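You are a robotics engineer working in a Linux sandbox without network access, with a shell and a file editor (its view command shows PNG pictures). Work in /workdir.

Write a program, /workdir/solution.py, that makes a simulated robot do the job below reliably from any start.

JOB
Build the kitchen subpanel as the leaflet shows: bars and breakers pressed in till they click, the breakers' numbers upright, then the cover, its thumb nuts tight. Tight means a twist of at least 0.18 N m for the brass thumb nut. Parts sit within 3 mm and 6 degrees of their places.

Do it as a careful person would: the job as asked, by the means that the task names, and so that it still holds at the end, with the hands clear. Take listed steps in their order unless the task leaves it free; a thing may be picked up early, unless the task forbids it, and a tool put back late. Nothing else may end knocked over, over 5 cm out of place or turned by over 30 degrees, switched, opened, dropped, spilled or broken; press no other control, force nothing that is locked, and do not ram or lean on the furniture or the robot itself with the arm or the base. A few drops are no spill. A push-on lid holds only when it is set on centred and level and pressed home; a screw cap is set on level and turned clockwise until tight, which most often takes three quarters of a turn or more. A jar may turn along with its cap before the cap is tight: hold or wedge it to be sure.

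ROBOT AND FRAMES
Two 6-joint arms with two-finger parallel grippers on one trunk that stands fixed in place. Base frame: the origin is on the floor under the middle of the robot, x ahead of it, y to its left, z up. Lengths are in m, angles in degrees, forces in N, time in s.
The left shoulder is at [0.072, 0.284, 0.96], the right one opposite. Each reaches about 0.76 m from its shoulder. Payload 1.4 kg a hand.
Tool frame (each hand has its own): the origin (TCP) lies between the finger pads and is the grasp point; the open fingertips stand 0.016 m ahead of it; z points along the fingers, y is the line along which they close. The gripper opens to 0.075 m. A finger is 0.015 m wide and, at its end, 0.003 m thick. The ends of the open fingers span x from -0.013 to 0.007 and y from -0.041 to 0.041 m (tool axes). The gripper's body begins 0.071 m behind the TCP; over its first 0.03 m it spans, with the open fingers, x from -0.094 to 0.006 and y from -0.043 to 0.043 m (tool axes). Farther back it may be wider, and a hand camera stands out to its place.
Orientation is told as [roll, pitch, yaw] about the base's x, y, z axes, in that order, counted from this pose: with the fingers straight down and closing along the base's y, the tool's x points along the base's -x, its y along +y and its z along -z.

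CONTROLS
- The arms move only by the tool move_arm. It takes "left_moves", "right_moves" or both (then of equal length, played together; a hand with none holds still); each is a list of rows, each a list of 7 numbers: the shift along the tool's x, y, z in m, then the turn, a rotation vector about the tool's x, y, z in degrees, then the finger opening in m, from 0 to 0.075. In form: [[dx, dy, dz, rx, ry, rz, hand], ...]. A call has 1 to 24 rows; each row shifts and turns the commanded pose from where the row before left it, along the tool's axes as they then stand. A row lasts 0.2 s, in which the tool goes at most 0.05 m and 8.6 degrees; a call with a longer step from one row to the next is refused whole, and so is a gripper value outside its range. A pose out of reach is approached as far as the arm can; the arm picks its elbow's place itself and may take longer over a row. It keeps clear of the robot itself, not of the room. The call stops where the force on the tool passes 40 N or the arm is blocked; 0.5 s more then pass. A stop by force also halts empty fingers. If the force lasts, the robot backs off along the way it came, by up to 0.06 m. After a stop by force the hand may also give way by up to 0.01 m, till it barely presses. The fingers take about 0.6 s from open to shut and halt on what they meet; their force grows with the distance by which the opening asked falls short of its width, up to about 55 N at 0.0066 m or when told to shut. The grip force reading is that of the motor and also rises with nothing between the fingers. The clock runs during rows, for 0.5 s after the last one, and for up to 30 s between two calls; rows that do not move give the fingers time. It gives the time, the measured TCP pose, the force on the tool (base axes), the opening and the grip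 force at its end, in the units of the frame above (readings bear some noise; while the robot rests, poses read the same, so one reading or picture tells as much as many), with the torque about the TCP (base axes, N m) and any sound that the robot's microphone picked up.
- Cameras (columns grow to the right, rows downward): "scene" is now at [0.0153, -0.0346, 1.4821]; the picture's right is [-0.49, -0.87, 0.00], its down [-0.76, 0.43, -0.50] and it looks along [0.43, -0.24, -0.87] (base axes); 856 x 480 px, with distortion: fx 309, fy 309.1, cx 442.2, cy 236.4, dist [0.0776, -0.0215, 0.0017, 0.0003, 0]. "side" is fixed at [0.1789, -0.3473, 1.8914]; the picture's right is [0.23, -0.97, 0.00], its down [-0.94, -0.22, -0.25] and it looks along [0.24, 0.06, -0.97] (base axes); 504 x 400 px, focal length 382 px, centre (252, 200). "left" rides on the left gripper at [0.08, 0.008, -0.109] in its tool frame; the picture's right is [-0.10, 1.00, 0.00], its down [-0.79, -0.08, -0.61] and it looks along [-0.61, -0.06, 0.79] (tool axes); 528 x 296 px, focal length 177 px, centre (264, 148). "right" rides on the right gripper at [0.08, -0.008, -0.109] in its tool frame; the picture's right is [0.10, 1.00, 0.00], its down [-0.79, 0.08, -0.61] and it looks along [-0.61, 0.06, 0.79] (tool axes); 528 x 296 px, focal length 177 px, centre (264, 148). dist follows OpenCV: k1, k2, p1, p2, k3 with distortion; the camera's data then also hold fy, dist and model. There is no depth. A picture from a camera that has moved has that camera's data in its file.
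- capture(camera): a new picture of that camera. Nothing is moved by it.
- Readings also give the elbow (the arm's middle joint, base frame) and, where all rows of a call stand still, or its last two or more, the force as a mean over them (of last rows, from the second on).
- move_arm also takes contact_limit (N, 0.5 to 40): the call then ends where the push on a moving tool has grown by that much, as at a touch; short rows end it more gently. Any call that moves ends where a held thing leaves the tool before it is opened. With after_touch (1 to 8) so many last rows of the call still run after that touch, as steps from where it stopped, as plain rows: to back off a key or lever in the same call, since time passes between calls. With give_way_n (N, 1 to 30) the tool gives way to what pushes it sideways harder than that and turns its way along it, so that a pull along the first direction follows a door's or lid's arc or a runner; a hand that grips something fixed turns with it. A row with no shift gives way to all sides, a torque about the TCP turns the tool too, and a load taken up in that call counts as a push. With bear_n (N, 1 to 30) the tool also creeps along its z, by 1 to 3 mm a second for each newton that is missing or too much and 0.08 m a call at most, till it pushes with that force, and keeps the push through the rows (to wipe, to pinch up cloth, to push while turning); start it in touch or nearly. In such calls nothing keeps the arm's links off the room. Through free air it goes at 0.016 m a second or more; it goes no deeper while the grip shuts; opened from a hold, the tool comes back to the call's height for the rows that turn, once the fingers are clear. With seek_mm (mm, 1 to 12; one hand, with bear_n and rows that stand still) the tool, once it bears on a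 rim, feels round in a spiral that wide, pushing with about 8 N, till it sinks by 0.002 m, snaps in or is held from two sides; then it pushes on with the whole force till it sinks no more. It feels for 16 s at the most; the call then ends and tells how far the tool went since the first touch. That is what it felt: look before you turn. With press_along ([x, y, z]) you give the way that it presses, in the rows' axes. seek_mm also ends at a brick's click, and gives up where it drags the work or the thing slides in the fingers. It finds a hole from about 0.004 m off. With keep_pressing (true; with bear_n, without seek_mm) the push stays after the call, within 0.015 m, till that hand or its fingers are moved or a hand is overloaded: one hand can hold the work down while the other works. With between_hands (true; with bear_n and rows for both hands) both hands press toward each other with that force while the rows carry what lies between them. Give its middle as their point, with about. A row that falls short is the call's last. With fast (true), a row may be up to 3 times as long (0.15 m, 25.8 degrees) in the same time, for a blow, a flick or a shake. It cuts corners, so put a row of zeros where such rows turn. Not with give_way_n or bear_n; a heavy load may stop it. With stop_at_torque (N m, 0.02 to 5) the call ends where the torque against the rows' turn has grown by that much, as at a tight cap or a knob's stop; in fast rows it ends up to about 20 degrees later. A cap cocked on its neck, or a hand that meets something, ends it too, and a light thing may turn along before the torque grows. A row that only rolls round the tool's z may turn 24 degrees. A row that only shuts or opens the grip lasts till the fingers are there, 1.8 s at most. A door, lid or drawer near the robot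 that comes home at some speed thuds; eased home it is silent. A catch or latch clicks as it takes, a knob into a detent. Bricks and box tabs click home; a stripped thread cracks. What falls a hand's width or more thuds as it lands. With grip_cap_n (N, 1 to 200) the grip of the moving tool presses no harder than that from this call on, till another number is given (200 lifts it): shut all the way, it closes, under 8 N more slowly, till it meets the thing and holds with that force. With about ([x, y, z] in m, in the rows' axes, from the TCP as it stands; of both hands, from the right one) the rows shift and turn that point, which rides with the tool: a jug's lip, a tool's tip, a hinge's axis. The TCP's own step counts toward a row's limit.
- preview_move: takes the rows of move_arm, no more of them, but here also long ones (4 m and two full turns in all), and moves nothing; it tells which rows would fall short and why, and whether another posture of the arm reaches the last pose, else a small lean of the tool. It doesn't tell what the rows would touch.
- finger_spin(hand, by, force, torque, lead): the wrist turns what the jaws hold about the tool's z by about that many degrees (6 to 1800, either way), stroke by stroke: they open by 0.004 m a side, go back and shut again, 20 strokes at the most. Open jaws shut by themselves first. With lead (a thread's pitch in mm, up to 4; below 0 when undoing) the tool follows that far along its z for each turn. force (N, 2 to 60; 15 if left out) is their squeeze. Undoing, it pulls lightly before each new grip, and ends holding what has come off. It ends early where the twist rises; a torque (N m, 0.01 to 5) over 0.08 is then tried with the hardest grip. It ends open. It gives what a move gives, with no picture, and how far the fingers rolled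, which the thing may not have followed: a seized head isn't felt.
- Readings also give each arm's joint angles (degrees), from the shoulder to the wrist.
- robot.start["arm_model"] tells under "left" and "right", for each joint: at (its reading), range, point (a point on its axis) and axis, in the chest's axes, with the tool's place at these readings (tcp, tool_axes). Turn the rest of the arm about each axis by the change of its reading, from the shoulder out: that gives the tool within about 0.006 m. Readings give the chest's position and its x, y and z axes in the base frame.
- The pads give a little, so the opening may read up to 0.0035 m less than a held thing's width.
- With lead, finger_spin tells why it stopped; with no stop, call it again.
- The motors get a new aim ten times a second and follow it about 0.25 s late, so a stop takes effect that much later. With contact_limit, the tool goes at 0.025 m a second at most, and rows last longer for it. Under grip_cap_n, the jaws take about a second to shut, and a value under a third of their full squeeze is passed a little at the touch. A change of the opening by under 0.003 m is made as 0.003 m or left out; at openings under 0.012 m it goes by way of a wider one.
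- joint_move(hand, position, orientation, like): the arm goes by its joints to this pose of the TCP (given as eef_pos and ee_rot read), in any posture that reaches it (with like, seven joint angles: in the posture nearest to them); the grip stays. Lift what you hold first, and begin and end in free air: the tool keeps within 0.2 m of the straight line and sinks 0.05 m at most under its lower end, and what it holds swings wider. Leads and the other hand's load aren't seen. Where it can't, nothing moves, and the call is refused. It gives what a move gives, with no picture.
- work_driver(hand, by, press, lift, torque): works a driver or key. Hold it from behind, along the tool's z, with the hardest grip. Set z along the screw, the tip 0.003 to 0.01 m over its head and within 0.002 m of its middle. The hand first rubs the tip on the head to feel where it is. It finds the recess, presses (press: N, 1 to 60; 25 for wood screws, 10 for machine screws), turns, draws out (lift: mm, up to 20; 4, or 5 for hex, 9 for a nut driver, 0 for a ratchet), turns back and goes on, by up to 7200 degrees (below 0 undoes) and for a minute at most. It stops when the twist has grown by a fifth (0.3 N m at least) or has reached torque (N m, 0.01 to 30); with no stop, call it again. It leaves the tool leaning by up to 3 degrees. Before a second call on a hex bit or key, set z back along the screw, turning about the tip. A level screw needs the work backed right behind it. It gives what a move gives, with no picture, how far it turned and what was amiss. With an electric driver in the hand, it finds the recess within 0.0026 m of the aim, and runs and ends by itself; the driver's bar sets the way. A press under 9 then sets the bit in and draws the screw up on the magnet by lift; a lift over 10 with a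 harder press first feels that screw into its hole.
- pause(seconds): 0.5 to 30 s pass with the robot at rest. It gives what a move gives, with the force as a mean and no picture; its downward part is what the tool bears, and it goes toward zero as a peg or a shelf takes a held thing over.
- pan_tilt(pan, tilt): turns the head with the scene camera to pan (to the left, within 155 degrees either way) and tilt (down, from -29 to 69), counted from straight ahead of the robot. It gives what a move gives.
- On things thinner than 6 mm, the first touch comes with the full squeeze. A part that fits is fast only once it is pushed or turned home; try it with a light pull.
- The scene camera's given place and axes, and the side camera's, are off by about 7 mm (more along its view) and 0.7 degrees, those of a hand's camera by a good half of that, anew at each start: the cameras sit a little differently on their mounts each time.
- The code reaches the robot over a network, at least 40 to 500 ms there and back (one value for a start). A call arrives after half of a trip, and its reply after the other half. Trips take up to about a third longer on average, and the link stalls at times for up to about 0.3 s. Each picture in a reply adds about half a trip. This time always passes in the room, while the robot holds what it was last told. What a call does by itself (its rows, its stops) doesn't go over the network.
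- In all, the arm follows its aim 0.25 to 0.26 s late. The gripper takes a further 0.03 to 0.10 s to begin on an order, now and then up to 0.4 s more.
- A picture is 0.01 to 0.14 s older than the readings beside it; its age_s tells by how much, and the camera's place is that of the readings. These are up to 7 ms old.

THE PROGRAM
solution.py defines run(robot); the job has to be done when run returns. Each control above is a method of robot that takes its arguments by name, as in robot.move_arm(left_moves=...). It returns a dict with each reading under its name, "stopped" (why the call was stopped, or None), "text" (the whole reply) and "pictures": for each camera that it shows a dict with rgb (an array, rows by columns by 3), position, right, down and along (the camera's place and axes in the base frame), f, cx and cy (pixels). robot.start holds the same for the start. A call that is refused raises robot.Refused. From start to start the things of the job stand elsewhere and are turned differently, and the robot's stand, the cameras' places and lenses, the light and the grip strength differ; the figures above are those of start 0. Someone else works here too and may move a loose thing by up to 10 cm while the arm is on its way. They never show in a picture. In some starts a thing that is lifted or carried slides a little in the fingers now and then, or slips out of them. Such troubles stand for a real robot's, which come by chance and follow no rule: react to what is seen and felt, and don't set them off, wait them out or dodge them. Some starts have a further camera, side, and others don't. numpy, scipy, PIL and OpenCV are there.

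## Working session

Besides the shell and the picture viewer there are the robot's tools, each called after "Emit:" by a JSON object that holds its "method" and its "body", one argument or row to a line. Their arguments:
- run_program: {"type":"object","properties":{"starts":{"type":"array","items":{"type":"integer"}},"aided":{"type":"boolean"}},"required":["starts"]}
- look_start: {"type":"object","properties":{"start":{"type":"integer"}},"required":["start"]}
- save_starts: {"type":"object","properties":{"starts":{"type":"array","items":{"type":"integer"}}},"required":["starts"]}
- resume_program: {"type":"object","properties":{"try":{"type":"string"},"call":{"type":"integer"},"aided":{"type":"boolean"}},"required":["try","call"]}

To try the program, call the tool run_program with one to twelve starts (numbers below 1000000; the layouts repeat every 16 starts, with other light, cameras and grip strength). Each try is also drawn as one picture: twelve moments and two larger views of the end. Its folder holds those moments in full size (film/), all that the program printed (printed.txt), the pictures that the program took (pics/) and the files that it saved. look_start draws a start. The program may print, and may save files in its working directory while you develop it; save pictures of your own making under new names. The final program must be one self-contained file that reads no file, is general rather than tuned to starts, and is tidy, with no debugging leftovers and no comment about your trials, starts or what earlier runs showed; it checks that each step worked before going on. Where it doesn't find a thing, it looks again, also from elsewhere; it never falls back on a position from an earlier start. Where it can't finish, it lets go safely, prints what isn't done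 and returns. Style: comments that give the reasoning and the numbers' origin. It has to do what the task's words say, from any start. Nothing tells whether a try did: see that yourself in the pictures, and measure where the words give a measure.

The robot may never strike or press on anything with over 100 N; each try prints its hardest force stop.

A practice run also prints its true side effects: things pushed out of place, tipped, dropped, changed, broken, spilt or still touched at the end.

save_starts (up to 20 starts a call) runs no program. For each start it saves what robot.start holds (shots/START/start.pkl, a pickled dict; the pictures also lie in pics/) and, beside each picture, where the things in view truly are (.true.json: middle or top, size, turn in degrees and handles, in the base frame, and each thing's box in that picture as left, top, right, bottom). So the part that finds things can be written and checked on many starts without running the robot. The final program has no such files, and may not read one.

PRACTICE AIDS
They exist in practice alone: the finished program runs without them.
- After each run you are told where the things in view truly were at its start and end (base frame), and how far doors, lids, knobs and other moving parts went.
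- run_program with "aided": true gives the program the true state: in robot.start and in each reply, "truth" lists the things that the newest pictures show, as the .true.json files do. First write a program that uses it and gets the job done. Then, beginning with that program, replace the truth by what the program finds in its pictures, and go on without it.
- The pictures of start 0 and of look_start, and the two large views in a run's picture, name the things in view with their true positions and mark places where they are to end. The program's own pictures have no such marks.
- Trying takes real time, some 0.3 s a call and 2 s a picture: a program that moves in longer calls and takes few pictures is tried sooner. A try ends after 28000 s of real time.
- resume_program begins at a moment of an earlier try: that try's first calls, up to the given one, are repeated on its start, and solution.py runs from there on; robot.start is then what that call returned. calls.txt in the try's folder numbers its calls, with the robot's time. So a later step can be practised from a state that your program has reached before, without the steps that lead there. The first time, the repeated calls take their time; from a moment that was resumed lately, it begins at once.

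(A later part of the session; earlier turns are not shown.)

```bash
cd /workdir && cat src/search.py src/plan.py
```

```text
from cell import *

BENCH_TOP = [block("bench", (1000 * BENCH_FRONT, 215), (-660, 600), (-1, 0))]


def head_picture(cell, pan):
    for arm in cell.arms:
        cell.park(arm)
    cell.robot.pan_tilt(pan=float(pan), tilt=52)
    cam = Camera(cell.robot, "scene")
    for arm in cell.arms:
        joints = chain(arm.hand, arm.joints())
        links = np.concatenate([np.linspace(a[:3, 3], b[:3, 3], 5) for a, b in zip(joints, joints[1:])])
        cover_up(cam.hidden, cam, [([block("body", 60, 60, 60)], pose(p)) for p in links])
    return cam


def find_box(cell):
    """Finds the box by its copper and its edges. Its pose as the head camera gives it anchors all that follows."""
    look, rng = Look(BOX, "copper"), np.random.default_rng(0)
    for pan in (-5, -30, 20, -15, 10):
        cam = head_picture(cell, pan)
        P = cam.on_plane(np.stack(np.meshgrid(np.arange(cam.w), np.arange(cam.h)), -1), BENCH)
        cam.free = (1 - cam.hidden) * (np.abs(P[..., 0] - 0.58) < 0.33) * (np.abs(P[..., 1]) < 0.75)
        # Wherever the robot stands, the strip 0.4 to 0.64 m ahead of it is mostly bare bench.
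        weigh_colours(cam, bench_colour(cam.image[(np.abs(P[..., 0] - 0.52) < 0.12) & (np.abs(P[..., 1]) < 0.9)]))
        seeds = look.seeds([cam], [np.eye(4)], 12000, rng)
        seeds = seeds[seeds[:, 0, 0] > 0.85]
        if len(seeds):
            rough = look.climb([cam], seeds, rng)[0][0]
            root = diagonal(np.zeros((6, 0)), np.diag([0.008, 0.008, 0.004, 0.003, 0.003, 0.04]))
            fit = max((Fit(cam, [(BOX, pose(shift) @ rough)], [0], [0], root, BENCH)
                       for shift in ((0, 0, 0), (0, 0.012, 0), (0, -0.012, 0), (-0.008, 0, 0))), key=lambda f: f.share[0])
            if fit.share[0] > 0.45:
                T = fit.things[0][1]
                cell.box = pose((*T[:2, 3], BENCH), rot(2, logm(T[:3, :3])[2]))
                cam.T = cell.box @ inv(T) @ cam.T
                return cam
    return None


def head_view(cell, turn):
    """A picture from the head, turned by so many degrees from the box, with the camera's pose corrected by the box."""
    cam = head_picture(cell, np.degrees(np.arctan2(cell.box[1, 3], cell.box[0, 3])) + turn)
    shapes, things = cell.scene()
    Fit(cam, shapes, [k for k, t in enumerate(things) if t is None or t.home], [], loose(0.005, 0.5), BENCH)
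    return cam


def hand_view(cell, arm, target, eye):
    """A picture from a hand; target and eye are in the box's frame."""
    joints = cell.viewpoint(arm, apply(cell.box, target), apply(cell.box, eye))
    if joints is None:
        return []
    cell.travel(arm, joints)
    cam = arm.picture()
    cell.locate(arm, cam)
    return [cam]


def claim(cell, cam, *without):
    """Frees those pixels of a picture for the search that show bench top, or parts other than those known."""
    first = cam.bench is None
    if first:
        cam.bench = cover_up(np.zeros_like(cam.hidden), cam, [(BENCH_TOP, cell.box)]) * (1 - cam.hidden)
        cam.bench *= 1 - cover_up(np.zeros_like(cam.hidden), cam, [(FURNISHINGS + [block("steel", 103, 153, (0, RIM))], cell.box)])
    known = [([(lo - 0.002, hi + 0.002) for lo, hi, *_ in t.kind.blocks], t.T) for t in cell.things if t.T is not None and t not in without and t is not cell.held]
    cam.free = cam.bench * (1 - cover_up(np.zeros_like(cam.hidden), cam, known))
    if first:
        # A picture with little bench in it goes by the last one of its camera that had enough.
        if cam.free.sum() > 6000:
            cell.bench_colours[cam.name] = bench_colour(cam.image[cam.free > 0])
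        weigh_colours(cam, cell.bench_colours.get(cam.name, COLOURS[0, 0]))


def detect(cell, cams, thing, near=None, within=0.15):
    """The best-supported resting poses for a thing among the unclaimed pixels, the best first."""
    look, rng = look_of(thing.name), np.random.default_rng(0)
    for cam in cams:
        claim(cell, cam, thing)
    seeds = look.seeds(cams, thing.kind.rests, 3000, rng)
    if near is not None:
        seeds = seeds[np.linalg.norm(apply(seeds, look.middle[None])[:, 0] - near, axis=1) < within]
    # No thing stands inside another: its core, 8 mm in from each face, has to be clear of them all.
    core = look.middle + np.maximum(thing.kind.size / 2 - 0.008, 0) * (np.indices((3, 3, 3)).reshape(3, -1).T - 1)
    seeds = seeds[clearance(apply(seeds, core), np.zeros(len(core)), cell.solids(thing)[1:]) > 0]
    if near is None:
        for name, middle in cell.phantoms:
            seeds = seeds[(name != thing.name) | (np.linalg.norm(apply(seeds, look.middle[None])[:, 0] - middle, axis=1) > 0.025)]
    if not len(seeds):
        return []
    poses, scores, agreements = look.climb(cams, seeds, rng)
    return list(poses[(agreements > 0.2) & (scores > 0.6 * scores[0])])


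def weigh_poses(cell, arm, cam, thing, poses):
    """Draws the scene pixel by pixel with the thing at each pose.

    Returns per pose: by how much it beats the scene without the thing, per pixel of it, and the number of those pixels."""
    shapes, things = cell.scene(cam, arm)
    mask = cover_up(np.zeros_like(cam.hidden), cam, [([(thing.shape.low, thing.shape.high)], T) for T in poses]) * (1 - cam.hidden)
    step = int(mask.sum() / 4000) + 1
    v, u = np.argwhere(mask)[::step].T
    eye, rays = cam.T[:3, 3], cam.rays(np.c_[u, v])
    behind, paint, up, _ = cast(eye, rays, [s for s, t in zip(shapes, things) if t is not thing], BENCH)
    # Bench in deep shade looks like a side of it.
    without, rows = np.maximum(cam.odds[v, u, 2 * paint + (up < 0.5)], np.where(paint == 0, cam.odds[v, u, 1], -1)), []
    for T in poses:
        dist, paint, up, which = cast(eye, rays, [(thing.shape, T)], BENCH)
        front = (which == 0) & (dist < behind)
        rows.append((step * (cam.odds[v, u, 2 * paint + (up < 0.5)] - without)[front].sum(), step * front.sum()))
    return np.array(rows, float).T


def examine(cell, arm, cam, thing, reach=0.02):
    """Sets a thing's pose by a close picture, trying it also the other way round. Returns whether it is there."""
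    claim(cell, cam, thing)
    old = thing.T
    poses = [old] + ([] if thing.sure else detect(cell, [cam], thing, thing.middle, reach)[:3])
    found = []
    for T in poses:
        for flip in (0, np.pi) if "breaker" in thing.name and not thing.sure else (0,):
            thing.T = T @ pose((0, 0, 0), rot(2, flip))
            fit = cell.refit(arm, cam, thing)
            found.append((thing.T, fit.share.max()))
    gains, areas = weigh_poses(cell, arm, cam, thing, [T for T, _ in found])
    shares = np.array([share for _, share in found])
    k = (gains / (areas.max() + 1) + shares).argmax()
    note("examine", thing.name, fmt(gains / (areas + 1), 2), fmt(areas[k], 0), fmt(shares, 2), k, fmt(six(inv(old) @ found[k][0]), 0))  #dev
    show(cell, cam, [found[k][0]], thing)  #dev
    thing.sure = areas[k] > 150 and shares[k] > 0.3 and gains[k] / areas[k] + 2 * shares[k] > 1.1
    thing.T = found[k][0] if thing.sure else old
    return thing.sure


def refit_held(cell, arm, cam):
    """Finds the held thing's pose in the fingers. Between flat pads it can slide two ways and turn about the closing axis."""
    thing, rng, tool, cell.grasp = cell.held, np.random.default_rng(0), cam.T @ inv(arm.mount), cell.anchor
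    shapes, things = cell.scene(cam, arm)
    k = things.index(thing)
    claim(cell, cam)
    cam.free = 1 - cam.hidden
    slides = pose(PAD + rng.normal(size=(3000, 3)) * (0.015, 0, 0.015), rot(1, rng.normal(size=3000) * 0.08)) @ pose(-PAD)
    slides = tool @ slides @ inv(cell.anchor)
    rough = foremost(slides, look_of(thing.name).score([cam], slides)[0], 3, 0.006)
    # Blur makes a thing look nearer or farther, so along the line of sight a picture hardly outweighs the pose at the grip.
    ray = (cam.T[:3, 3] - thing.middle) @ thing.T[:3, :3]
    priors = [(thing.T, 0.0015 * (np.eye(3) - 0.65 * np.outer(ray, ray) / (ray @ ray)), 3)] + [(T, 0.003 * np.eye(3), 4) for T in rough]
    poses, shares = [], []
    for T, slide, doubt in priors:
        grasp, shapes[k] = inv(T) @ tool, (thing.shape, T)
        turn = grasp[:3, :3] * rad([0.7, doubt, 0.7])
        root = np.block([[slide @ grasp[:3, :3] * (1, 0.25, 1), np.cross(apply(grasp, PAD), turn.T).T], [np.zeros((3, 3)), turn]])
        fit = Fit(cam, shapes, [k], [k], diagonal(np.zeros((6, 0)), root), BENCH)
        poses.append(fit.things[k][1]), shares.append(fit.share[k])
    gains, areas = weigh_poses(cell, arm, cam, thing, poses)
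    turns = np.linalg.norm(logm((inv(thing.T) @ poses)[:, :3, :3]), axis=1)
    merits = gains / (areas.max() + 1) + shares - 2 * turns ** 2 - 0.1 * (np.arange(len(poses)) > 0)
    best = merits.argmax()
    cell.last_held = (merits, np.array(shares), [inv(tool) @ T for T in poses], best)  #dev
    cell.grasp = inv(poses[best]) @ tool
    if best:
        cell.anchor = cell.grasp
    return shares[best]


def survey_views(cell):
    """Pictures of the whole bench, in sets, each from other places than the one before."""
    left, right = cell.arms
    for shift in (0, 0.06, -0.05):
        cams = [head_view(cell, -18 + 250 * shift)]
        for arm, spots in ((left, ((0.14, 0.05), (-0.17, 0))), (right, ((0.14, -0.1), (0.08, -0.33), (-0.12, -0.42), (-0.16, -0.2)))):
            for x, y in spots:
                cams += hand_view(cell, arm, (x, y + shift, 0), (x - 0.03, y + 2 * shift, 0.26))
        yield cams


def find_missing(cell, cams):
    for thing in cell.things:
        if thing.T is None:
            thing.T, thing.sure = next(iter(detect(cell, cams, thing)), None), False
    return all(thing.T is not None for thing in cell.things)


def survey(cell, cams=()):
    """Looks over the bench till all things are found."""
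    cams = list(cams)
    for more in survey_views(cell):
        cams += more
        if find_missing(cell, cams):
            break


def look_again(cell, arm, thing, centre):
    """Finds a thing that is not where it was: first from above that place, then over the whole bench."""
    thing.T, cams, (x, y, _) = None, [], apply(inv(cell.box), centre)
    for dx, dy in ((-0.05, 0), (-0.08, 0.1), (-0.08, -0.1)):
        cams += hand_view(cell, arm, (x, y, 0), (x + dx, y + dy, 0.27))
        if len(cams) > 1 and find_missing(cell, cams):
            return
    survey(cell, cams)
from search import *


def lookout(T):
    """Where the tool waits, and its camera looks, before it goes to the grasp T."""
    return up(back(T, 0.03), 0.025)


def crowding(gap):
    """A cost for little room: none from 5 mm on, and no go under 1 mm, the arm's usual error."""
    return np.where(gap > 0.001, 3 * np.maximum(1 - gap / 0.005, 0) ** 2, np.inf)


def free_spots(cell, thing, count=16):
    """Places on the bench, well apart, with room to put the thing down and a hand near enough."""
    grid = np.stack(np.meshgrid(np.arange(BENCH_FRONT + 0.06, 0.1, 0.012), np.arange(-0.56, 0.44, 0.012), 0.012), -1).reshape(-1, 3)
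    P = apply(cell.box, grid)
    flat = [([(lo - (0.0, 0.0, 0.0), hi) for lo, hi in [(np.min([b[0] for b in blocks], 0), np.max([b[1] for b in blocks], 0))]], T)
            for blocks, T in cell.solids(thing)[1:]]
    room = clearance(P[:, None], np.zeros(1), flat, 0.12) - np.hypot(*np.sort(thing.kind.size)[1:]) / 2
    reach = np.min([np.linalg.norm(P[:, :2] - base[:2], axis=1) for base in BASE.values()], 0)
    score = np.where((room > 0.004) & (reach < 0.56), np.minimum(room, 0.06) - 0.02 * np.abs(grid[:, 1]), -np.inf)
    spots = []
    while len(spots) < count and np.isfinite(score.max()):
        k = score.argmax()
        spots.append((*P[k, :2], BENCH, room[k]))
        score[np.linalg.norm(P - P[k], axis=1) < 0.075] = -np.inf
    return np.array(spots).reshape(-1, 4)


def stops_for(cell, thing):
    """Poses on the bench in which a thing may be put down, and a toll for each."""
    spots, yaws = free_spots(cell, thing), pose((0, 0, 0), rot(2, rad(np.arange(0, 360, 30))))
    stops = (pose(spots[:, :3])[:, None, None] @ yaws[:, None] @ thing.kind.rests).reshape(-1, 4, 4)
    return stops, (0.5 * np.maximum(1 - spots[:, 3] / 0.02, 0)[:, None, None] + np.zeros((len(yaws), 1)) + thing.kind.fees).ravel()


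def tightness(arms, tools, widths, solids):
    """For each arm, the cost of the little room that it has at these grasps and on its way from them."""
    openings = np.minimum(widths + 0.008, 0.075)
    gap = np.minimum(hand_gap(tools, openings, solids[1:]), hand_gap(lookout(tools), openings, solids) - 0.004)
    gap = np.minimum(gap, hand_gap(tools, openings, solids[:1]) + 0.002)
    return [crowding(np.minimum(gap, clearance(link_balls(arm, arm.solve(tools)[0]), np.full(5, 0.04), solids)))
            + 0.2 * strain(*arm.solve(lookout(tools))) for arm in arms]


def plan(cell, thing, goals, fees, entry, without=()):
    """The cheapest way to bring a thing to one of the goal poses, with stops on the bench to take it anew.

    Returns the cost and the steps, each (arm, grasp number, pose to take it at, pose to leave it at)."""
    kind, solids = thing.kind, cell.solids(thing, *without)
    stops, tolls = stops_for(cell, thing)
    starts = thing.T @ kind.turns
    poses, first, last = np.concatenate([starts, stops, goals]), len(starts), len(starts) + len(stops)
    usable = np.concatenate([np.ones((first, len(kind.tools)), bool),
                             np.tile([kind.above_bench(T, kind.tools, kind.widths) for T in kind.rests], (len(stops) // len(kind.rests), 1)),
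                             np.tile(kind.final, (len(goals), 1))])
    cost, (p, g) = np.full((2,) + usable.shape, np.inf, np.float32), np.nonzero(usable)
    for a, arm in enumerate(cell.arms):
        tools = poses[p] @ kind.tools[g]
        cost[a, p, g] = strain(*arm.solve(tools)) + (kind.risks + thing.mishaps)[g] / 2 + 0.3 * (1 + tools[:, 2, 2])
        fit = p >= last
        cost[a, p[fit], g[fit]] += strain(*arm.solve(entry @ tools[fit]), 0.5) / 2

    def check(p):
        """Adds what takes long to work out, and so is worked out only for poses that a plan wants."""
        g = np.nonzero(np.isfinite(cost[:, p]).any(0))[0]
        if len(g):
            cost[:, p, g] += tightness(cell.arms, poses[p] @ kind.tools[g], kind.widths[g], solids)

    checked = set()
    while True:
        # What it costs from each pose on, by going back from the goals; each pick costs 1.5.
        togo = [np.r_[np.full(last, np.inf), fees].astype(np.float32)]
        for _ in range(4):
            held = (cost + togo[-1][:, None]).min(1, keepdims=True)
            togo.append(np.r_[((cost + held).min((0, 2)) + 1.5)[:last] + np.r_[np.zeros(first), tolls], fees].astype(np.float32))
        p, steps = togo[-1][:first].argmin(), []
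        total, wanted = togo[-1][p], {p}
        if not np.isfinite(total):
            return total, None
        while p < last:
            ahead = cost + togo[-2 - len(steps)][:, None]
            a, g = np.unravel_index((cost[:, p] + ahead.min(1)).argmin(), cost[:, p].shape)
            order = np.argsort(ahead[a, :, g])[:6]
            steps.append((cell.arms[a], g, poses[p], poses[order[0]]))
            p = order[0]
            wanted |= {p} if p in checked else set(order)
        if wanted <= checked:
            return total, steps
        for p in (wanted | set(range(first)) | set(range(last, len(poses)))) - checked:
            check(p)
            checked.add(p)


def seat(x, y, z):
    return pose(np.array([x, y, z]) / 1000)


def blade(k):
    return seat(0, (4.5 - k) * PITCH, TRAY_FLOOR)


# The leaflet's steps 2 to 8: each part and its seat in the box's frame. Blades count from the left.
LEAFLET = ([("ground bar", seat(*POCKETS[0][:2], POCKET_FLOOR))] + [("neutral bar", seat(x, y, POCKET_FLOOR)) for x, y, _ in POCKETS[1:]]
           + [("green breaker", blade(3.5))] + [("red breaker", blade(k)) for k in (0, 5, 6)]
           + [("blue breaker", blade(k)) for k in (1, 7, 9)] + [("white breaker", blade(k)) for k in (2, 8)]
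           + [("cover", seat(0, 0, RIM))] + [("thumb nut", seat(x, y, RIM + 2)) for x, y in STUDS])


def neighbours(cell, S, width):
    """The sides (1 left, -1 right) on which a breaker of this width has a fitted one next to its seat."""
    offsets = [(inv(S) @ t.T)[1, 3] for t in cell.things if t.home and "breaker" in t.name]
    return [np.sign(y) for y in offsets if abs(y) < width / 2 + 0.03]


def rolled(S, side, depth, roll, gap=0.0):
    """A breaker rolled towards one side: its low edge so deep under that neighbour's top, its face so far from it."""
    edge = pose((0, side * 0.0123, 0))
    return S @ pose((0, side * (0.0008 - gap - depth * np.tan(rad(roll))), 0.0603 - depth)) @ edge @ pose(R=rot(0, -side * rad(roll))) @ inv(edge)


def goals_for(cell, name, S):
    """The poses in which a part may be let go over its seat S, a fee for each, and the move back to where it comes from."""
    kind = KINDS[name]
    if "bar" in name:
        # Beyond the upright hand's reach a bar goes in tilted on its near edge; under 31 degrees it falls onto its foot.
        tilts, edge = np.arange(0, 25, 4), pose((-0.007, 0, 0))
        poses = S @ pose(np.outer(tilts > 0, (-0.001, 0, 0))) @ edge @ pose(R=rot(1, -rad(tilts))) @ inv(edge)
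        return (poses[:, None] @ kind.turns).reshape(-1, 4, 4), np.repeat((tilts / 12) ** 2, 2), pose((0, 0, 0.012))
    if "breaker" in name:
        sides, goal = neighbours(cell, S, kind.size[1]), up(S, 0.014)
        return goal[None], np.zeros(1), (rolled(S, sides[0], -0.012, 7) if len(sides) == 2 else up(S, 0.05)) @ inv(goal)
    return up(S, 0.002) @ kind.turns, np.zeros(len(kind.turns)), pose((0, 0, 0.025))
```

```bash
cd /workdir && cat src/work.py src/devlog.py src/tap.py sol_nut.py
```

```text
from plan import *


def widest(cell, thing, tools, width, most=0.02):
    """The widest opening, up to most beyond the thing's width, at which the gripper keeps clear at these poses."""
    openings = np.minimum(width + np.arange(most, 0.005, -0.002), 0.075)
    gaps = [hand_gap(np.array(tools), opening, cell.solids(thing)[1:]).min() for opening in openings]
    return openings[np.argmax(np.minimum(gaps, 0.004) + 0.3 * openings)]


def approach(cell, thing, T, width, opening):
    """The pose just clear of a thing from which the gripper has the most room on its way to the grasp T."""
    ways = np.array([mix * np.array([0, 0, 1]) - (1 - mix) * T[:3, 2] for mix in (1, 0.67, 0.33, 0)])
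    ways = pose(ways[:, None] / np.linalg.norm(ways, axis=1)[:, None, None] * np.arange(0.004, 0.041, 0.004)[:, None]) @ T
    way = max(ways, key=lambda tools: np.minimum(hand_gap(tools, opening, cell.solids()[1:]), 0.008).sum())
    clear = hand_gap(way, max(width - 0.008, 0), [(thing.kind.blocks, thing.T)]) > 0.006
    return way[max(clear.argmax(), 2) if clear.any() else -1]


def look_closely(cell, arm, thing):
    """Brings the map of a thing and its neighbours, and the tool's place among them, up to date."""
    cam = arm.picture()
    located = cell.locate(arm, cam)
    if not examine(cell, arm, cam, thing):
        thing.sure = False
        if not examine(cell, arm, cam, thing, 0.13):
            return False
    # That the thing rests on the bench tells the camera's height and tilt, also where the box is out of sight.
    shapes, things = cell.scene(cam, arm)
    k = things.index(thing)
    fit = Fit(cam, shapes, [k, 0] if located else [k], [k], diagonal(loose(0.002, 0.3), planar(thing.T, 0.003, rad(2))), BENCH, False)
    thing.T = fit.things[k][1]
    arm.believe(cam.T)
    note("close", "located" if located else "", cell.last_locate[0], "%.2f" % cell.last_locate[1], fmt(cell.last_locate[2][:3]), fmt(fit.x[:3] * 1e3))  #dev
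    for other in cell.things:
        if other is not thing and other.T is not None and not other.home and np.linalg.norm(other.middle - thing.middle) < 0.13:
            old = other.T
            if cell.refit(arm, cam, other, 0.003, 3).share.max() < 0.45:
                other.T = old
    return True


def take(cell, arm, thing, g):
    """Picks a thing up with its grasp number g. Returns False if a look shows that the plan no longer holds."""
    G, width, planned = thing.kind.tools[g], thing.kind.widths[g], thing.T
    arm.grip(widest(cell, thing, [planned @ G], width))
    cell.travel(arm, arm.solve(lookout(planned @ G))[0])
    if not look_closely(cell, arm, thing):
        cell.phantoms.append((thing.name, thing.middle))
        look_again(cell, arm, thing, thing.middle)
        return False
    thing.T = min(thing.T @ thing.kind.turns, key=lambda T: np.linalg.norm(T - planned))
    T = thing.T @ G
    opening = widest(cell, thing, [T], width)
    if (np.linalg.norm((T - planned @ G)[:3, 3]) > 0.015 or np.linalg.norm((T - planned @ G)[:3, :3]) > 0.3
            or not np.isfinite(strain(*arm.solve(T), 0.5)) or hand_gap(T[None], opening, cell.solids(thing)[1:])[0] < 0):
        note("replan", fmt(six(inv(planned) @ thing.T)), strain(*arm.solve(T), 0.5))  #dev
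        return False
    arm.grip(opening)
    hover = approach(cell, thing, T, width, opening)
    arm.line(hover, speed=0.06)
    arm.settle(hover, 0.0018, PAD, tries=3)
    arm.line(T, speed=0.04)
    miss = arm.settle(T, 0.0018, PAD, 0.8)
    if miss < 0.005:
        arm.grip(0)
    note("gripped", fmt(six(inv(T) @ arm.tool())), "w %.1f of %.1f, open %.0f" % (arm.width * 1e3, width * 1e3, opening * 1e3), fmt((hover - T)[:3, 3] * 1e3, 0))  #dev
    # The pads give by up to 3.5 mm.
    if not -0.005 < arm.width - width < 0.002:
        thing.sure = False
        arm.grip(opening)
        arm.line(hover, lookout(T))
        return False
    # The pads have turned and pushed the thing's faces into line with their own.
    off = inv(T) @ arm.tool()
    cell.held, arm.load = thing, arm.width
    cell.grasp = cell.anchor = G @ pose(off[:3, 3] * (1, 0, 1), rot(1, logm(off[:3, :3])[1]))
    arm.line(up(arm.tool(), 0.03))
    return True


def watch(cell, arm, T):
    """Looks at the held thing and the box. Returns the thing's shift and turn from pose T."""
    cam = arm.picture()
    gripped, share = cell.anchor, refit_held(cell, arm, cam)
    cell.locate(arm, cam)
    miss = offset(T, arm.tool() @ inv(cell.grasp))
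    note("watch", mmd(miss), "held %.2f" % share, fmt(six(inv(gripped) @ cell.grasp)), "slid" * (cell.anchor is not gripped), cell.last_locate[0], "%.2f" % cell.last_locate[1], truly(cell, cell.held, arm.tool() @ inv(cell.grasp)))  #dev
    cell.scene(cam, arm); show(cell, cam, [cell.held.T], cell.held)  #dev
    return miss


def align(cell, arm, T, height, within, turn=0.03, tries=5):
    """Brings the held thing to where it will sink by this height to pose T, by pictures of it and of the box."""
    for k in range(tries + 1):
        hover = arm.over(T @ cell.grasp, height, cell.foot)
        if k and arm.settle(hover, within, cell.foot, turn=turn, tries=0) < within:
            return True
        if k < tries:
            arm.settle(hover, 0.7 * within, cell.foot, turn=turn)
            watch(cell, arm, hover @ inv(cell.grasp))
    return False


def carry(cell, arm, poses, fees, entry, height):
    """Takes the held thing to about this height over that of the poses which suits the grasp best, and returns the pose."""
    there = None
    for _ in range(4):
        tools = poses @ cell.grasp
        cost = fees + strain(*arm.solve(tools), 0.5) + strain(*arm.solve(entry @ tools), 0.3) / 2
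        cost += tightness([arm], tools, np.full(len(tools), arm.width), cell.solids())[0]
        if not np.isfinite(cost.min()):
            break
        if there is not None and cost[there] < cost.min() + 1.5:
            return poses[there]
        there = cost.argmin()
        note("carry to", there, "%.1f" % cost[there])  #dev
        cell.travel(arm, arm.solve(arm.over(tools[there], height, cell.foot))[0])
        watch(cell, arm, poses[there])
    raise Setback("the grasp doesn't suit the place")


def touch_down(cell, arm, T, force):
    """Lowers the held thing to pose T and lets it bear with a force. Returns its shift and turn from T."""
    joints = arm.lower(T @ cell.grasp, cell.foot)
    pre = offset(T, arm.tool() @ inv(cell.grasp))  #dev
    arm.push((0, 0, -force), cell.foot, joints)
    mid = offset(T, arm.tool() @ inv(cell.grasp))  #dev
    arm.relax()
    note("down", mmd(pre), mmd(mid), mmd(offset(T, arm.tool() @ inv(cell.grasp))))  #dev
    return offset(T, arm.tool() @ inv(cell.grasp))


def let_go(cell, arm, T):
    """Opens the fingers on the held thing, which comes to rest at T, and draws the hand away."""
    thing, tool, width = cell.held, arm.tool(), arm.width + 0.001
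    opening = widest(cell, thing, [tool], width, 0.014)
    arm.grip(opening)
    cell.held, thing.T, thing.sure = None, T, False
    arm.line(approach(cell, thing, tool, width, opening), lookout(tool), speed=0.06)


def put_down(cell, arm, T):
    """Sets the held thing on the bench: at pose T, or elsewhere if the way it is held doesn't allow that."""
    stops, tolls = stops_for(cell, cell.held)
    T = carry(cell, arm, np.concatenate([[T], stops]), np.r_[0, 4 + tolls + np.linalg.norm(stops - T, axis=(1, 2))], np.eye(4), 0.03)
    arm.settle(arm.over(T @ cell.grasp, 0.012, cell.foot), 0.003, cell.foot, turn=0.06)
    let_go(cell, arm, pose(touch_down(cell, arm, T, 2.0)[:3] * (1, 1, 0)) @ T)


def fingertip(cell, point):
    """The arm, the pose of its shut gripper and the point of that which press on a point with the least bend in the joints."""
    yaws, leans = np.meshgrid(rad(np.arange(-30, 31, 5)), rad(np.arange(-60, 31, 2)))
    options = []
    for arm in cell.arms:
        # The hand leans about its closing axis, so that both fingers bear.
        R = rot(2, np.arctan2(*(point - BASE[arm.hand])[1::-1]) + yaws.ravel()) @ rot(1, leans.ravel()) @ DOWN
        low = FINGERS[((R @ FINGERS[:, :3].T)[:, 2] - FINGERS[:, 3]).argmin(1)]
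        tips = low[:, :3] * (1, 0, 1) - low[:, 3:4] * R[:, 2]
        tools = pose(point - (R @ tips[..., None])[..., 0], R)
        joints, spare = arm.solve(tools)
        bends = np.abs(jacobian(arm.hand, joints, tips)[:, 2] / STIFFNESS)
        cost = strain(joints, spare) + 300 * bends.max(1) + 200 * bends.sum(1) + 400 * bends[:, 4:].sum(1) + np.where(spare > 0.011, 0, 9)
        gaps = hand_gap(up(tools, 0.004), 0.0, cell.solids())
        options += zip(cost + crowding(gaps + 0.001), [arm] * len(R), tools, tips)
    note("fingertip cost %.1f" % min(o[0] for o in options))  #dev
    return min(options, key=lambda option: option[0])[1:]


def press(cell, thing, S, spot, slant=0.0):
    """Presses a part into its seat S with the shut fingertips on a spot of it, till it clicks.

    The push has to aim at the middle of the part's foot. Slanting it outward, by slant at most, spares joint 4."""
    arm, T, tip = fingertip(cell, apply(S, spot))
    outward = (T[:3, 3] - BASE[arm.hand]) * (1, 1, 0)
    outward /= np.linalg.norm(outward)
    J = jacobian(arm.hand, arm.solve(T)[0], tip)[:3] / STIFFNESS
    way = np.clip((J[2, 3] - J[2, 1]) / (outward @ J[:, 3]), 0, slant) * outward - (0, 0, 1)
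    T = pose(-spot[2] * way * (1, 1, 0)) @ T
    arm.grip(0)
    cell.travel(arm, arm.solve(arm.over(T, 0.025, tip))[0])
    cam = arm.picture()
    cell.locate(arm, cam)
    thing.T = S
    fit = cell.refit(arm, cam, thing, 0.002, 2, 3)
    note("seated", fmt(six(inv(S) @ thing.T)), "%.2f" % fit.share.max(), arm.hand, "lean %.0f" % np.degrees(np.arccos(-T[2, 2])), truly(cell, thing, thing.T))  #dev
    show(cell, cam, [thing.T], thing)  #dev
    T = pose(apply(thing.T, spot) - apply(S, spot)) @ T
    arm.settle(arm.over(T, 0.008, tip), 0.0012, tip, turn=0.01)
    clicks, joints = cell.clicks, arm.lower(T, tip)
    # The line of the push is uncertain by some millimetres, so it sweeps across the foot's narrow side.
    narrow = thing.kind.size[:2].argmin()
    ways = way + np.outer((0, -0.5, -1, 0, 0.5, 1, 0), S[:3, narrow]) * min(0.3 * thing.kind.size[narrow] / spot[2], 0.18)
    # At about 11 degrees of bend in a joint the arm stops as blocked.
    most = ways * rad(10.5) / np.abs(arm.bend(ways, tip)).max(1, keepdims=True)
    try:
        for share in (0.15, 0.35, 0.5, 0.65, 0.8, 0.9, 1, 1.1):
            arm.push(share * (most if share > 0.4 else most[0]), tip, joints)
            slid = offset(T, arm.tool(), tip)[:3]
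            note("press", "%.1f" % (share * -most[0, 2]), fmt(way, 2), fmt(slid * 1e3), fmt(arm.force), arm.reply.get("heard"), fmt(np.degrees(arm.aim - arm.read)))  #dev
            if cell.clicks > clicks or np.linalg.norm(slid[:2]) > 0.009:
                break
        arm.relax()
    except Setback:
        note("blocked")  #dev
    arm.line(up(arm.tool(), 0.025))
    return cell.clicks > clicks


def fit_bar(cell, arm, thing, S):
    goal = carry(cell, arm, *goals_for(cell, thing.name, S), 0.025)
    for _ in range(3):
        align(cell, arm, goal, 0.012, 0.0014, tries=3)
        touch_down(cell, arm, goal, 4.0)
        # The pocket's funnel takes each end of the bar from 3.2 mm off.
        miss = watch(cell, arm, goal)
        if max(abs(miss[0]) + abs(miss[5]) * thing.kind.size[1] / 2, abs(miss[1])) < 0.0028 and miss[2] < 0.006:
            let_go(cell, arm, S)
            return any(press(cell, thing, S, (0, 0, 0.023), 0.17) for _ in range(2))
        arm.line(arm.over(goal @ cell.grasp, 0.014, cell.foot))
    raise Setback("the bar doesn't find its pocket")


def slip_between(cell, arm, S, side):
    """Two neighbours leave a breaker 0.8 mm a side. So it goes in rolled: low edge first, then sliding down one of them."""
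    low, toward = apply(inv(cell.grasp), (0, side * 0.0123, 0)), side * S[:3, 1]
    for _ in range(4):
        start = rolled(S, side, 0.004, 7, 0.004)
        align(cell, arm, start, 0.017, 0.0015, 0.04, 3)
        arm.lower(start @ cell.grasp, low)
        note("edge down", fmt(six(inv(start) @ arm.tool() @ inv(cell.grasp))))  #dev
        if offset(start @ cell.grasp, arm.tool(), low)[2] < 0.0035:
            arm.line(rolled(S, side, 0.006, 7) @ cell.grasp, speed=0.01, touch=True, bend=arm.bend(2 * toward - (0, 0, 0.5), low))
            note("edge across", fmt(six(inv(rolled(S, side, 0.006, 7)) @ arm.tool() @ inv(cell.grasp))))  #dev
            arm.line(*[rolled(S, side, *step) @ cell.grasp for step in ((0.009, 2.5), (0.02, 2), (0.028, 1))], speed=0.02, touch=True,
                     bend=arm.bend(toward - (0, 0, 1), low))
            note("between", mmd(offset(rolled(S, side, 0.028, 1), arm.tool() @ inv(cell.grasp))))  #dev
            if offset(rolled(S, side, 0.028, 1) @ cell.grasp, arm.tool(), low)[2] < 0.007:
                return
        arm.line(arm.over(start @ cell.grasp, 0.02, low), speed=0.05)
    raise Setback("the breaker doesn't get between its neighbours")


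def fit_breaker(cell, arm, thing, S):
    sides = neighbours(cell, S, thing.kind.size[1])
    carry(cell, arm, *goals_for(cell, thing.name, S), 0.06 if sides else 0.03)
    if len(sides) == 2:
        slip_between(cell, arm, S, sides[0])
    elif sides:
        beside = S @ pose((0, -0.007 * sides[0], 0.025)) @ cell.grasp
        arm.line(up(beside, 0.047))
        arm.settle(up(beside, 0.047), 0.003, cell.foot, tries=2)
        arm.line(beside, speed=0.05)
    # Over a neighbour the fingers can't go all the way down: from there the breaker slides.
    solids = cell.solids()
    end = next(up(S, h) for h in np.arange(0, 0.03, 0.001) if hand_gap(up(S, h)[None] @ cell.grasp, arm.width + 0.008, solids)[0] > 0.001)
    for _ in range(3):
        align(cell, arm, end, 0.008 if sides else 0.022, 0.0015, 0.02, 3)
        touch_down(cell, arm, end, 2.0)
        # The tray's funnel takes the breaker from 3.2 mm off.
        miss = watch(cell, arm, end)
        if np.abs(miss[:2]).max() < 0.0026 and miss[2] < 0.005:
            let_go(cell, arm, S)
            return any(press(cell, thing, S, (0.003, 0, 0.0603)) for _ in range(2))
    raise Setback("the breaker doesn't find its place")


def fit_cover(cell, arm, thing, S):
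    carry(cell, arm, *goals_for(cell, thing.name, S), 0.045)
    top = up(S, 0.016)
    for _ in range(4):
        align(cell, arm, top, 0.012, 0.001, 0.12, 6)
        touch_down(cell, arm, up(S, 0.011), 2.0)
        miss = watch(cell, arm, S)
        save(cell, "cover down")  #dev
        arm.line(S @ cell.grasp, speed=0.02, touch=True, bend=arm.bend((0, 0, -2), cell.foot))
        miss = watch(cell, arm, S)
        if miss[2] < 0.005:
            let_go(cell, arm, S)
            return True
        arm.line(arm.over(top @ cell.grasp, 0.015, cell.foot))
    return False


def recover(cell, arm, origin):
    """Frees the hand after a setback: what it has lost is looked for, and what it holds goes back to its origin."""
    thing = cell.held
    if thing and arm.width < arm.load - 0.004:
        where, cell.held = arm.tool()[:3, 3], None
        thing.T, arm.load = None, 0.0
        arm.line(up(arm.tool(), 0.04))
        look_again(cell, arm, thing, where)
    else:
        arm.line(up(arm.tool(), 0.04))
        if thing:
            put_down(cell, arm, origin)


def install(cell, name, S):
    """Brings one part of this name to its seat S, planning anew after every step."""
    goals = goals_for(cell, name, S)
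    for _ in range(12):
        options = [(*plan(cell, t, *goals), t) for t in cell.things if t.name == name and not t.home and t.T is not None]
        cost, steps, thing = min(options, key=lambda option: option[0], default=(0, None, None))
        if steps is None:
            return False
        note("plan", name, "%.1f" % cost, desc(thing, steps))  #dev
        save(cell, name)  #dev
        arm, g, thing.T, goal = steps[0]
        try:
            if take(cell, arm, thing, g):
                origin = thing.T
                if len(steps) > 1:
                    put_down(cell, arm, goal)
                elif FITTERS[name.split()[-1]](cell, arm, thing, S):
                    thing.T, thing.home = S, True
                    return True
                else:
                    return False
        except Setback as setback:
            note("SETBACK", name, setback, loud=True)  #dev
            recover(cell, arm, steps[0][2])
    return False


FITTERS = dict(bar=fit_bar, breaker=fit_breaker, cover=fit_cover)
STOCK = [name for name in TELLTALE for part, _ in LEAFLET if part == name]


def begin(cell):
    cell.things = [Thing(name) for name in STOCK]
    cams = [find_box(cell)]
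    for arm in cell.arms:
        cams += cell.calibrate(arm)
    survey(cell, cams)
"""Development only: notes and marked-up pictures."""
from colours import *
import os
class D: robot=None;n=0;f=None
def six(T): return np.r_[T[:3,3]*1e3,np.degrees(logm(T[:3,:3]))]
def fmt(v,n=1): return '['+' '.join('%.*f'%(n,x) for x in np.ravel(v))+']'
def mmd(v): return fmt(np.asarray(v)*[1e3,1e3,1e3,57.3,57.3,57.3])
def note(*a,loud=False):
    s='%d t%.0f '%(D.robot.n,D.robot.last['t']) if D.robot else ''
    s+=' '.join(map(str,a))
    if D.robot is None or loud: print(s,flush=True)
    if D.robot:
        D.f=D.f or open('notes.txt','w');D.f.write(s+'\n');D.f.flush()
def truly(C,thing,T):
    """truth minus belief (mm), box-relative, for the nearest true thing of that kind in the last picture"""
    tr=getattr(D.robot,'truth',None) if D.robot else None
    if not tr: return ''
    bx=TRUEBOX(C);m=apply(bx@inv(C.box)@T,thing.kind.middle)
    c=[np.array(t['centre'])-m for t in tr if thing.name.split()[0] in t['name'] and 'centre' in t]
    return 'T'+fmt(min(c,key=np.linalg.norm)*1e3) if c else ''
def TRUEBOX(C): return pose((.55,0,.73)) if np.linalg.norm(C.box[:2,3]-(.55,0))<.017 else C.box
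def show(cell,cam,poses=(),thing=None,arm=None):
    if D.robot is None: return
    shapes=[(BOX,cell.box)]+[(t.shape,t.T) for t in cell.things if t.T is not None and t is not thing]+[(thing.shape,T) for T in poses]
    e=Edges(cam,shapes,range(len(shapes)),BENCH)
    im=cv2.resize(cam.rgb[:240,:,::-1] if cam.name!='scene' else cam.rgb[...,::-1],None,fx=2,fy=2,interpolation=cv2.INTER_CUBIC);im=(255*(im/255.)**.7).astype('uint8')
    for u,w in zip(e.uv,e.which): cv2.circle(im,tuple(((u+.5)*16-4).round().astype(int)),5,(255,0,255) if w>=len(shapes)-len(poses) else (0,255,0),-1,cv2.LINE_AA,3)
    cv2.putText(im,str(D.robot.n),(5,im.shape[0]-8),0,.7,(0,255,255),2)
    os.makedirs('m',exist_ok=True);cv2.imwrite('m/%d.jpg'%D.robot.n,im)
def save(C,name):
    import pickle
    r=C.robot;C.robot=None
    for a in C.arms: a.robot=None
    os.makedirs('c',exist_ok=True);pickle.dump(C,open('c/%d.cell'%r.n,'wb'));note('saved',name)
    C.robot=r
    for a in C.arms: a.robot=r
def restore(robot,run,n):
    import pickle
    C=pickle.load(open('/workdir/runs/%s/c/%d.cell'%(run,n),'rb'));C.robot=robot;robot.n=n
    for a in C.arms: a.robot=robot;a.wound=np.zeros(6)
    for t in C.things: t.__dict__.setdefault('mishaps',0.)
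    return C
def restof(k,T): return 'USSEEX'[int(np.argmax(k.rests[:,2,:3]@T[2,:3]))]
def desc(t,steps):
    k=t.kind;o=restof(k,t.T)+fmt(t.middle[:2]*1e3,0)
    for a,g,A,B in steps:
        lean=lambda T:np.degrees(np.arccos(-(T@k.tools[g])[2,2]))
        o+='-%s%s%.0f/%.0f-%s'%(a.hand[0],'xyz'[np.abs(k.tools[g][:3,1]).argmax()],lean(A),lean(B),restof(k,B))
    return o
"""Development only: records calls and pictures."""
import pickle,zlib,time
import numpy as np
class Tap:
    def __init__(s,r):
        s.r=r;s.start=r.start;s.Refused=r.Refused;s.last=r.start;s.f=open('log.pk','wb');s.tag='';s.truth=None;s.n=0;s.t0=time.time()
    def note(s,**kw):
        pickle.dump(dict(kw,n=s.n),s.f);s.f.flush()
    def __getattr__(s,name):
        def call(**kw):
            r=getattr(s.r,name)(**kw);s.n+=1
            if name=='capture':
                s.truth=r.get('truth')
                s.note(call=name,cam=kw['camera'],tag=s.tag,pic=r['pictures'][kw['camera']],truth=r.get('truth'),last=s.slim)
            else:
                s.slim={k:v for k,v in r.items() if k not in('pictures','truth')};s.last=r
                s.note(call=name,tag=s.tag,kw=kw,r=s.slim)
            return r
        return call
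import sys,os,pickle,traceback
os.environ['OPENBLAS_NUM_THREADS']='1'
sys.path[:0]=['/workdir/src','/workdir']
from work import *
import work
from tap import Tap
def tn(C,S):
    D.robot.capture(camera='scene')
    t=min([t for t in D.robot.truth if 'nut' in t['name']],key=lambda t:np.linalg.norm(np.array(t['centre'])-S[:3,3]))
    return {k:t[k] for k in t if k in('centre','yaw','tilt')}
def fit_nut(cell,arm,thing,S):
    top=up(S,.014)
    goal=carry(cell,arm,top@thing.kind.turns,np.zeros(24),pose((0,0,.02)),0.02)
    align(cell,arm,goal,0.008,0.0008,0.03,5)
    save(cell,'over')
    touch_down(cell,arm,up(goal,-.003),2.0)
    watch(cell,arm,goal);note(tn(cell,S))
    arm.line(up(goal,-.012)@cell.grasp,speed=.02,touch=True,bend=arm.bend((0,0,-1),cell.foot))
    watch(cell,arm,goal);note(tn(cell,S));arm.relax()
    save(cell,'on')
    arm.load=0
    for by in (90,180,360,720,720,1440,1440):
        r=cell.robot.finger_spin(hand=arm.hand,by=by,force=15,torque=0.25,lead=1.0);arm.take(r)
        note(by,r['text'][:60].replace('\n',' '),'...',r['text'][-420:].replace('\n',' '),tn(cell,S),fmt(six(inv(goal)@arm.tool()@inv(cell.grasp))))
    return True
work.FITTERS['nut']=fit_nut
def run(robot):
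    cv2.setNumThreads(1)
    D.robot=robot=Tap(robot)
    C=restore(robot,'029_start1',67)
    for t in C.things:
        if 'nut' in t.name: t.mishaps=50*(1+t.kind.tools[:,2,2])
    try:
        name,S=LEAFLET[15];install(C,name,C.box@S)
    except Exception: note(traceback.format_exc()[-600:],loud=True)
    save(C,'end')
```

```bash
cd /workdir && ls runs | tail -8 && ls runs/030_start1 runs/030_start1/m | head -40 && cat runs/030_start1/notes.txt | cut -c1-260 | head -50; cat mm.py nn.py t1.py; cat dev.py
```

```text
024_start12
025_start12
026_start12
027_start12
028_start12
029_start1
029_start14
030_start1
runs/030_start1:
c
calls.txt
film
film.png
log.pk
m
notes.txt
pics
printed.txt
solution.py

runs/030_start1/m:
103.jpg
108.jpg
113.jpg
116.jpg
119.jpg
70.jpg
81.jpg
88.jpg
93.jpg
98.jpg
67 t142 plan thumb nut 1.5 U[376 -16]-ly0/0-U
67 t142 saved thumb nut
70 t148 examine thumb nut [0.41] [572] [0.31] 0 [-4 1 0 0 0 -0]
70 t148 examine thumb nut [0.41 -1.28] [572] [0.31 0.08] 0 [-4 1 0 0 0 -0]
77 t163 plan thumb nut 1.5 U[378 -12]-ly0/0-U
77 t163 saved thumb nut
81 t172 examine thumb nut [0.59 0.60 0.61 0.60] [607] [0.55 0.55 0.54 0.56] 3 [-8 2 0 -0 -0 -175]
81 t172 close  363 0.38 [-1.1 -0.2 -0.8] [0.0 0.2 -0.4]
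85 t179 gripped [0.3 -1.2 1.1 -0.2 0.1 -0.4] w 24.4 of 26.0, open 46 [0 0 20]
86 t180 carry to 4 0.0
88 t182 watch [5.0 -3.7 20.5 -1.5 -2.6 0.5] held 0.31 [1.4 0.0 1.0 -0.0 0.2 -0.0]  1267 0.39 T[2.4 3.5 0.9]
93 t187 watch [-1.3 -3.2 -1.2 2.0 -2.9 0.3] held 0.40 [5.8 0.2 6.0 0.0 -2.0 -0.0] slid 1217 0.61 T[5.3 7.7 -0.4]
98 t192 watch [-2.1 0.1 -4.1 0.3 -1.7 0.2] held 0.33 [-0.1 0.1 -0.0 0.0 -0.2 -0.0]  1199 0.60 T[5.1 7.1 -0.6]
103 t198 watch [-1.0 0.7 -4.2 0.0 -1.7 -0.7] held 0.31 [-0.1 0.1 -0.1 0.0 0.0 -0.0]  1215 0.59 T[5.1 7.4 0.6]
108 t203 watch [-1.6 0.9 -4.9 -0.4 -1.4 -0.4] held 0.33 [-0.1 0.1 -0.1 0.0 -0.2 -0.0]  1211 0.61 T[4.6 7.1 0.2]
113 t208 watch [-2.6 -1.7 -11.6 9.7 -7.1 -0.2] held 0.33 [6.3 -0.0 -4.7 0.0 -11.7 0.0] slid 1214 0.59 T[6.3 11.1 7.1]
113 t208 saved over
115 t211 down [-0.3 -2.9 -0.5 9.2 -8.0 -0.3] [-2.3 -2.0 -4.2 9.5 -7.4 -0.3] [-2.8 -1.6 -4.0 9.5 -7.4 -0.1]
116 t211 watch [-2.7 -1.5 -7.0 9.0 -7.0 -0.2] held 0.40 [-0.3 0.1 -0.0 0.0 0.5 -0.0]  1159 0.61 T[6.6 10.6 7.6]
117 t211 {'centre': [0.471, 0.14, 0.816], 'yaw': 80.0, 'tilt': 2}
119 t213 watch [2.6 9.2 -10.9 14.8 -7.1 0.7] held 0.17 [-2.3 -0.1 -0.2 0.0 -16.1 -0.0] slid 1265 0.40 T[4.2 4.7 4.7]
120 t213 {'centre': [0.474, 0.144, 0.809], 'yaw': 81.0, 'tilt': 14}
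121 t215 saved on
123 t233 90 t: 232.7 left_eef_pos: [0.4753, 0.1423, 0.8129] left_ee_rot: ... _mean force: [0.15, -0.04, 0.08] right_torque: [0.03, 0.02, 0.02] right_gripper_width: 0.0751 right_gripper_force: 0.1 right_joint angles: [-66.1, -10.1, 0.0, 100.9, 81.7, 88.1, 1.2] 
125 t264 180 t: 264.4 left_eef_pos: [0.4726, 0.1379, 0.811] left_ee_rot:  ... rce: [0.0, -1.0, 0.7] right_torque: [0.03, 0.04, 0.06] right_gripper_width: 0.0751 right_gripper_force: 0.1 right_joint angles: [-66.1, -10.1, 0.0, 100.9, 81.7, 88.1, 1.2] right_elbo
127 t286 360 t: 286.3 left_eef_pos: [0.471, 0.1362, 0.8107] left_ee_rot:  ... rce: [0.2, -0.8, 0.8] right_torque: [0.02, 0.02, 0.02] right_gripper_width: 0.0751 right_gripper_force: 0.0 right_joint angles: [-66.1, -10.1, 0.0, 100.9, 81.7, 88.1, 1.2] right_elbo
129 t307 720 t: 307.2 left_eef_pos: [0.4702, 0.1355, 0.8107] left_ee_rot: ... rce: [0.5, 0.0, 0.7] right_torque: [-0.02, 0.0, -0.02] right_gripper_width: 0.0751 right_gripper_force: 0.1 right_joint angles: [-66.1, -10.1, 0.0, 100.9, 81.7, 88.1, 1.2] right_elbo
131 t328 720 t: 328.1 left_eef_pos: [0.4698, 0.135, 0.8106] left_ee_rot:  ... rce: [0.4, -0.2, 0.0] right_torque: [0.01, 0.01, 0.01] right_gripper_width: 0.0751 right_gripper_force: 0.1 right_joint angles: [-66.1, -10.1, 0.0, 100.9, 81.7, 88.1, 1.2] right_elbo
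133 t349 1440 t: 349.0 left_eef_pos: [0.4687, 0.1341, 0.8106] left_ee_rot: ... ce: [0.1, -0.3, -0.1] right_torque: [0.0, 0.02, -0.01] right_gripper_width: 0.0751 right_gripper_force: 0.1 right_joint angles: [-66.1, -10.1, 0.0, 100.9, 81.7, 88.1, 1.2] right_elb
135 t370 1440 t: 369.8 left_eef_pos: [0.4683, 0.1336, 0.8105] left_ee_rot: ... ce: [-1.0, 0.6, -0.6] right_torque: [0.01, -0.01, 0.0] right_gripper_width: 0.0751 right_gripper_force: 0.1 right_joint angles: [-66.1, -10.1, 0.0, 100.9, 81.7, 88.1, 1.2] right_elb
135 t370 saved end
import sys,cv2,glob
from mont import mont
# mm.py run cols scale n...
run=sorted(glob.glob('runs/%s*'%sys.argv[1]))[0];s=float(sys.argv[3])
ims=[cv2.resize(cv2.imread('%s/m/%s.jpg'%(run,n)),None,fx=s,fy=s,interpolation=cv2.INTER_AREA) for n in sys.argv[4:]]
cv2.imwrite('v/a.png',mont(ims,int(sys.argv[2])))
import sys,re,glob
# nn.py run a b [regex to drop]
run=sorted(glob.glob('runs/%s*'%sys.argv[1]))[0];a,b=int(sys.argv[2]),int(sys.argv[3]);drop=sys.argv[4] if len(sys.argv)>4 else 'saved|examine|close|align'
L=[l.rstrip() for l in open(run+'/notes.txt')]
for i,l in enumerate(L):
    w=l.split()
    if not w or not w[0].isdigit() or not a<=int(w[0])<=b or re.search(drop,l): continue
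    if w[2]=='press' and i+1<len(L) and ' press ' in L[i+1]: continue
    l=re.sub(r'the arm stopped: stopped in row \d+|; the commanded pose.*| breaker|the arm was | on something outside','',l)
    print(re.sub(r' t\d+','',l,count=1)[:150])
import sys;sys.path[:0]=['/workdir/src','/workdir']
import dev,pickle
from work import *
from mont import mont
T=dev.tape('030');C=pickle.load(open('runs/030_start1/c/113.cell','rb'));arm=C.arms[0];th=C.held
G=th.kind.tools[np.argmin(np.linalg.norm(th.kind.tools-C.grasp,axis=(1,2))+9*(1+th.kind.tools[:,2,2]))]
ims=[]
for n in (88,93,98,103,108,113):
    e=[e for e in T if e['call']=='capture' and e['n']==n][0]
    arm.robot=dev.Replay(e);arm.take(e['last']);arm.fix=np.eye(4);cam=arm.picture()
    C.anchor=G@pose((.0003,0,.0011));sh=refit_held(C,arm,cam);C.locate(arm,cam)
    P=arm.tool()@inv(C.grasp);t=min([t for t in e['truth'] if 'nut' in t['name']],key=lambda t:np.linalg.norm(np.array(t['centre'])-P[:3,3]))
    print(n,'%.2f'%sh,fmt(six(inv(G)@C.grasp)),fmt((np.array(t['centre'])-apply(TRUEBOX(C)@inv(C.box)@P,th.kind.middle))*1e3),fmt(C.last_held[0],2),C.last_locate[0],'%.2f'%C.last_locate[1])
    sh,_=C.scene(cam,arm);ed=Edges(cam,[(th.shape,th.T)],[0],.73)
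    ims.append(dev.draw(cam,ed,6,(235,95,290,150)))
cv2.imwrite('v/a.png',mont(ims,6))
import sys,pickle,time
sys.path.insert(0,'/workdir/src')
from parts import *
from mont import mont
np.set_printoptions(precision=4,suppress=True,linewidth=170)
def load(run): return pickle.load(open(f'/workdir/runs/{run}/log.pkl','rb'))
def camof(e,grow=7):
    c=Camera(e['pic']);h=e['cam']
    if h in('left','right'):
        hide_gripper(c,mount(h),e['last'][h+'_gripper_width']);c.hidden=cv2.dilate(c.hidden,np.ones((grow,grow)))
    return c
def draw(c,e,s=2,crop=None,miss=None,g=.65,label=''):
    l,t,r,b=crop or (0,0,c.w,c.h)
    im=cv2.resize(c.rgb[t:b,l:r,::-1],None,fx=s,fy=s,interpolation=cv2.INTER_CUBIC);im=(255*(im/255.)**g).astype('uint8')
    for i,u in enumerate(e.uv if e is not None else []):
        col=(0,255,0) if miss is None or miss[i] else (255,0,255)
        cv2.circle(im,tuple(((u-(l,t)+.5)*s*8-4).round().astype(int)),6,col,-1,cv2.LINE_AA,3)
    cv2.putText(im,label,(5,im.shape[0]-8),0,.6,(0,255,255),2)
    return im
def good(f): return (np.abs(f.miss)<1)&(f.weight>.15)
def refine(make,G,views,fixed=(),rounds=4,step=.003,prior=2.,reach=2.5,others=None):
    """views: list of [cam,T] ; make(G)->blocks ; adjusts params and camera poses"""
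    keys=[k for k in G if k not in fixed];G=dict(G)
    for it in range(rounds):
        B=make(G);S=Shape(B,step);d=[]
        for k in keys:
            B2=make({**G,k:G[k]+.01});d.append((np.array([b[0] for b in B2])-S.lo,np.array([b[1] for b in B2])-S.hi))
        H=np.eye(len(keys))/prior**2;g=np.zeros(len(keys));sh=[]
        for c,T in views:
            f=Fit(c,[(S,T)],[0],[],np.diag([.002]*3+[.01]*3),T[2,3]-.2 if others else .73,wide=False)
            if f.count<30: continue
            e=Edges(c,[(S,T)],[0],T[2,3]-.2 if others else .73);J=e.slopes([0]);off,cl=e.peaks(reach if it<rounds-2 else 1.5)
            u=(e.P-S.lo[e.owner])/(S.hi-S.lo)[e.owner]
            Jp=np.stack([((a[e.owner]*(1-u)+b[e.owner]*u)*J[:,6:9]).sum(1)/.01 for a,b in d],1)
            w=cl/(1+(off/(1.5 if it<rounds-2 else .7))**2);Jc=J[:,:6]
            M=np.linalg.inv(Jc.T@(Jc*w[:,None])+np.eye(6)*1e2);X=Jp.T@(Jc*w[:,None])
            H+=Jp.T@(Jp*w[:,None])-X@M@X.T;g+=Jp.T@(w*off)-X@M@(Jc.T@(w*off));sh.append(f.share[0])
        dx=np.linalg.solve(H,g)
        for k,v in zip(keys,dx): G[k]=round(G[k]+float(v),2)
    print(np.mean(sh),G);print({k:round(float(s),2) for k,s in zip(keys,np.sqrt(np.diag(np.linalg.inv(H)))) if s>.15})
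    return G
import glob
def runof(start,k=-1): return sorted(glob.glob(f'/workdir/runs/*_start{start}'))[k]
def tape(run):
    out=[];f=open((run if run[0]=='/' else sorted(glob.glob(f'/workdir/runs/{run}*'))[0])+'/log.pk','rb')
    while True:
        try: out.append(pickle.load(f))
        except Exception: return out
class Replay:
    def __init__(s,e): s.e=e
    def capture(s,camera): return dict(pictures={camera:s.e['pic']})
def relook(run,cellno,n,T=None):
    """cell, arm and located camera for picture n of a run"""
    import work
    C=pickle.load(open(sorted(glob.glob(f'/workdir/runs/{run}*'))[0]+f'/c/{cellno}.cell','rb'))
    e=[e for e in (T or tape(run)) if e['call']=='capture' and e['n']==n][0];arm=C.arms[e['cam']=='right']
    arm.robot=Replay(e);arm.take(e['last']);arm.fix=np.eye(4);cam=arm.picture();C.locate(arm,cam,.005,1)
    return C,arm,cam
```

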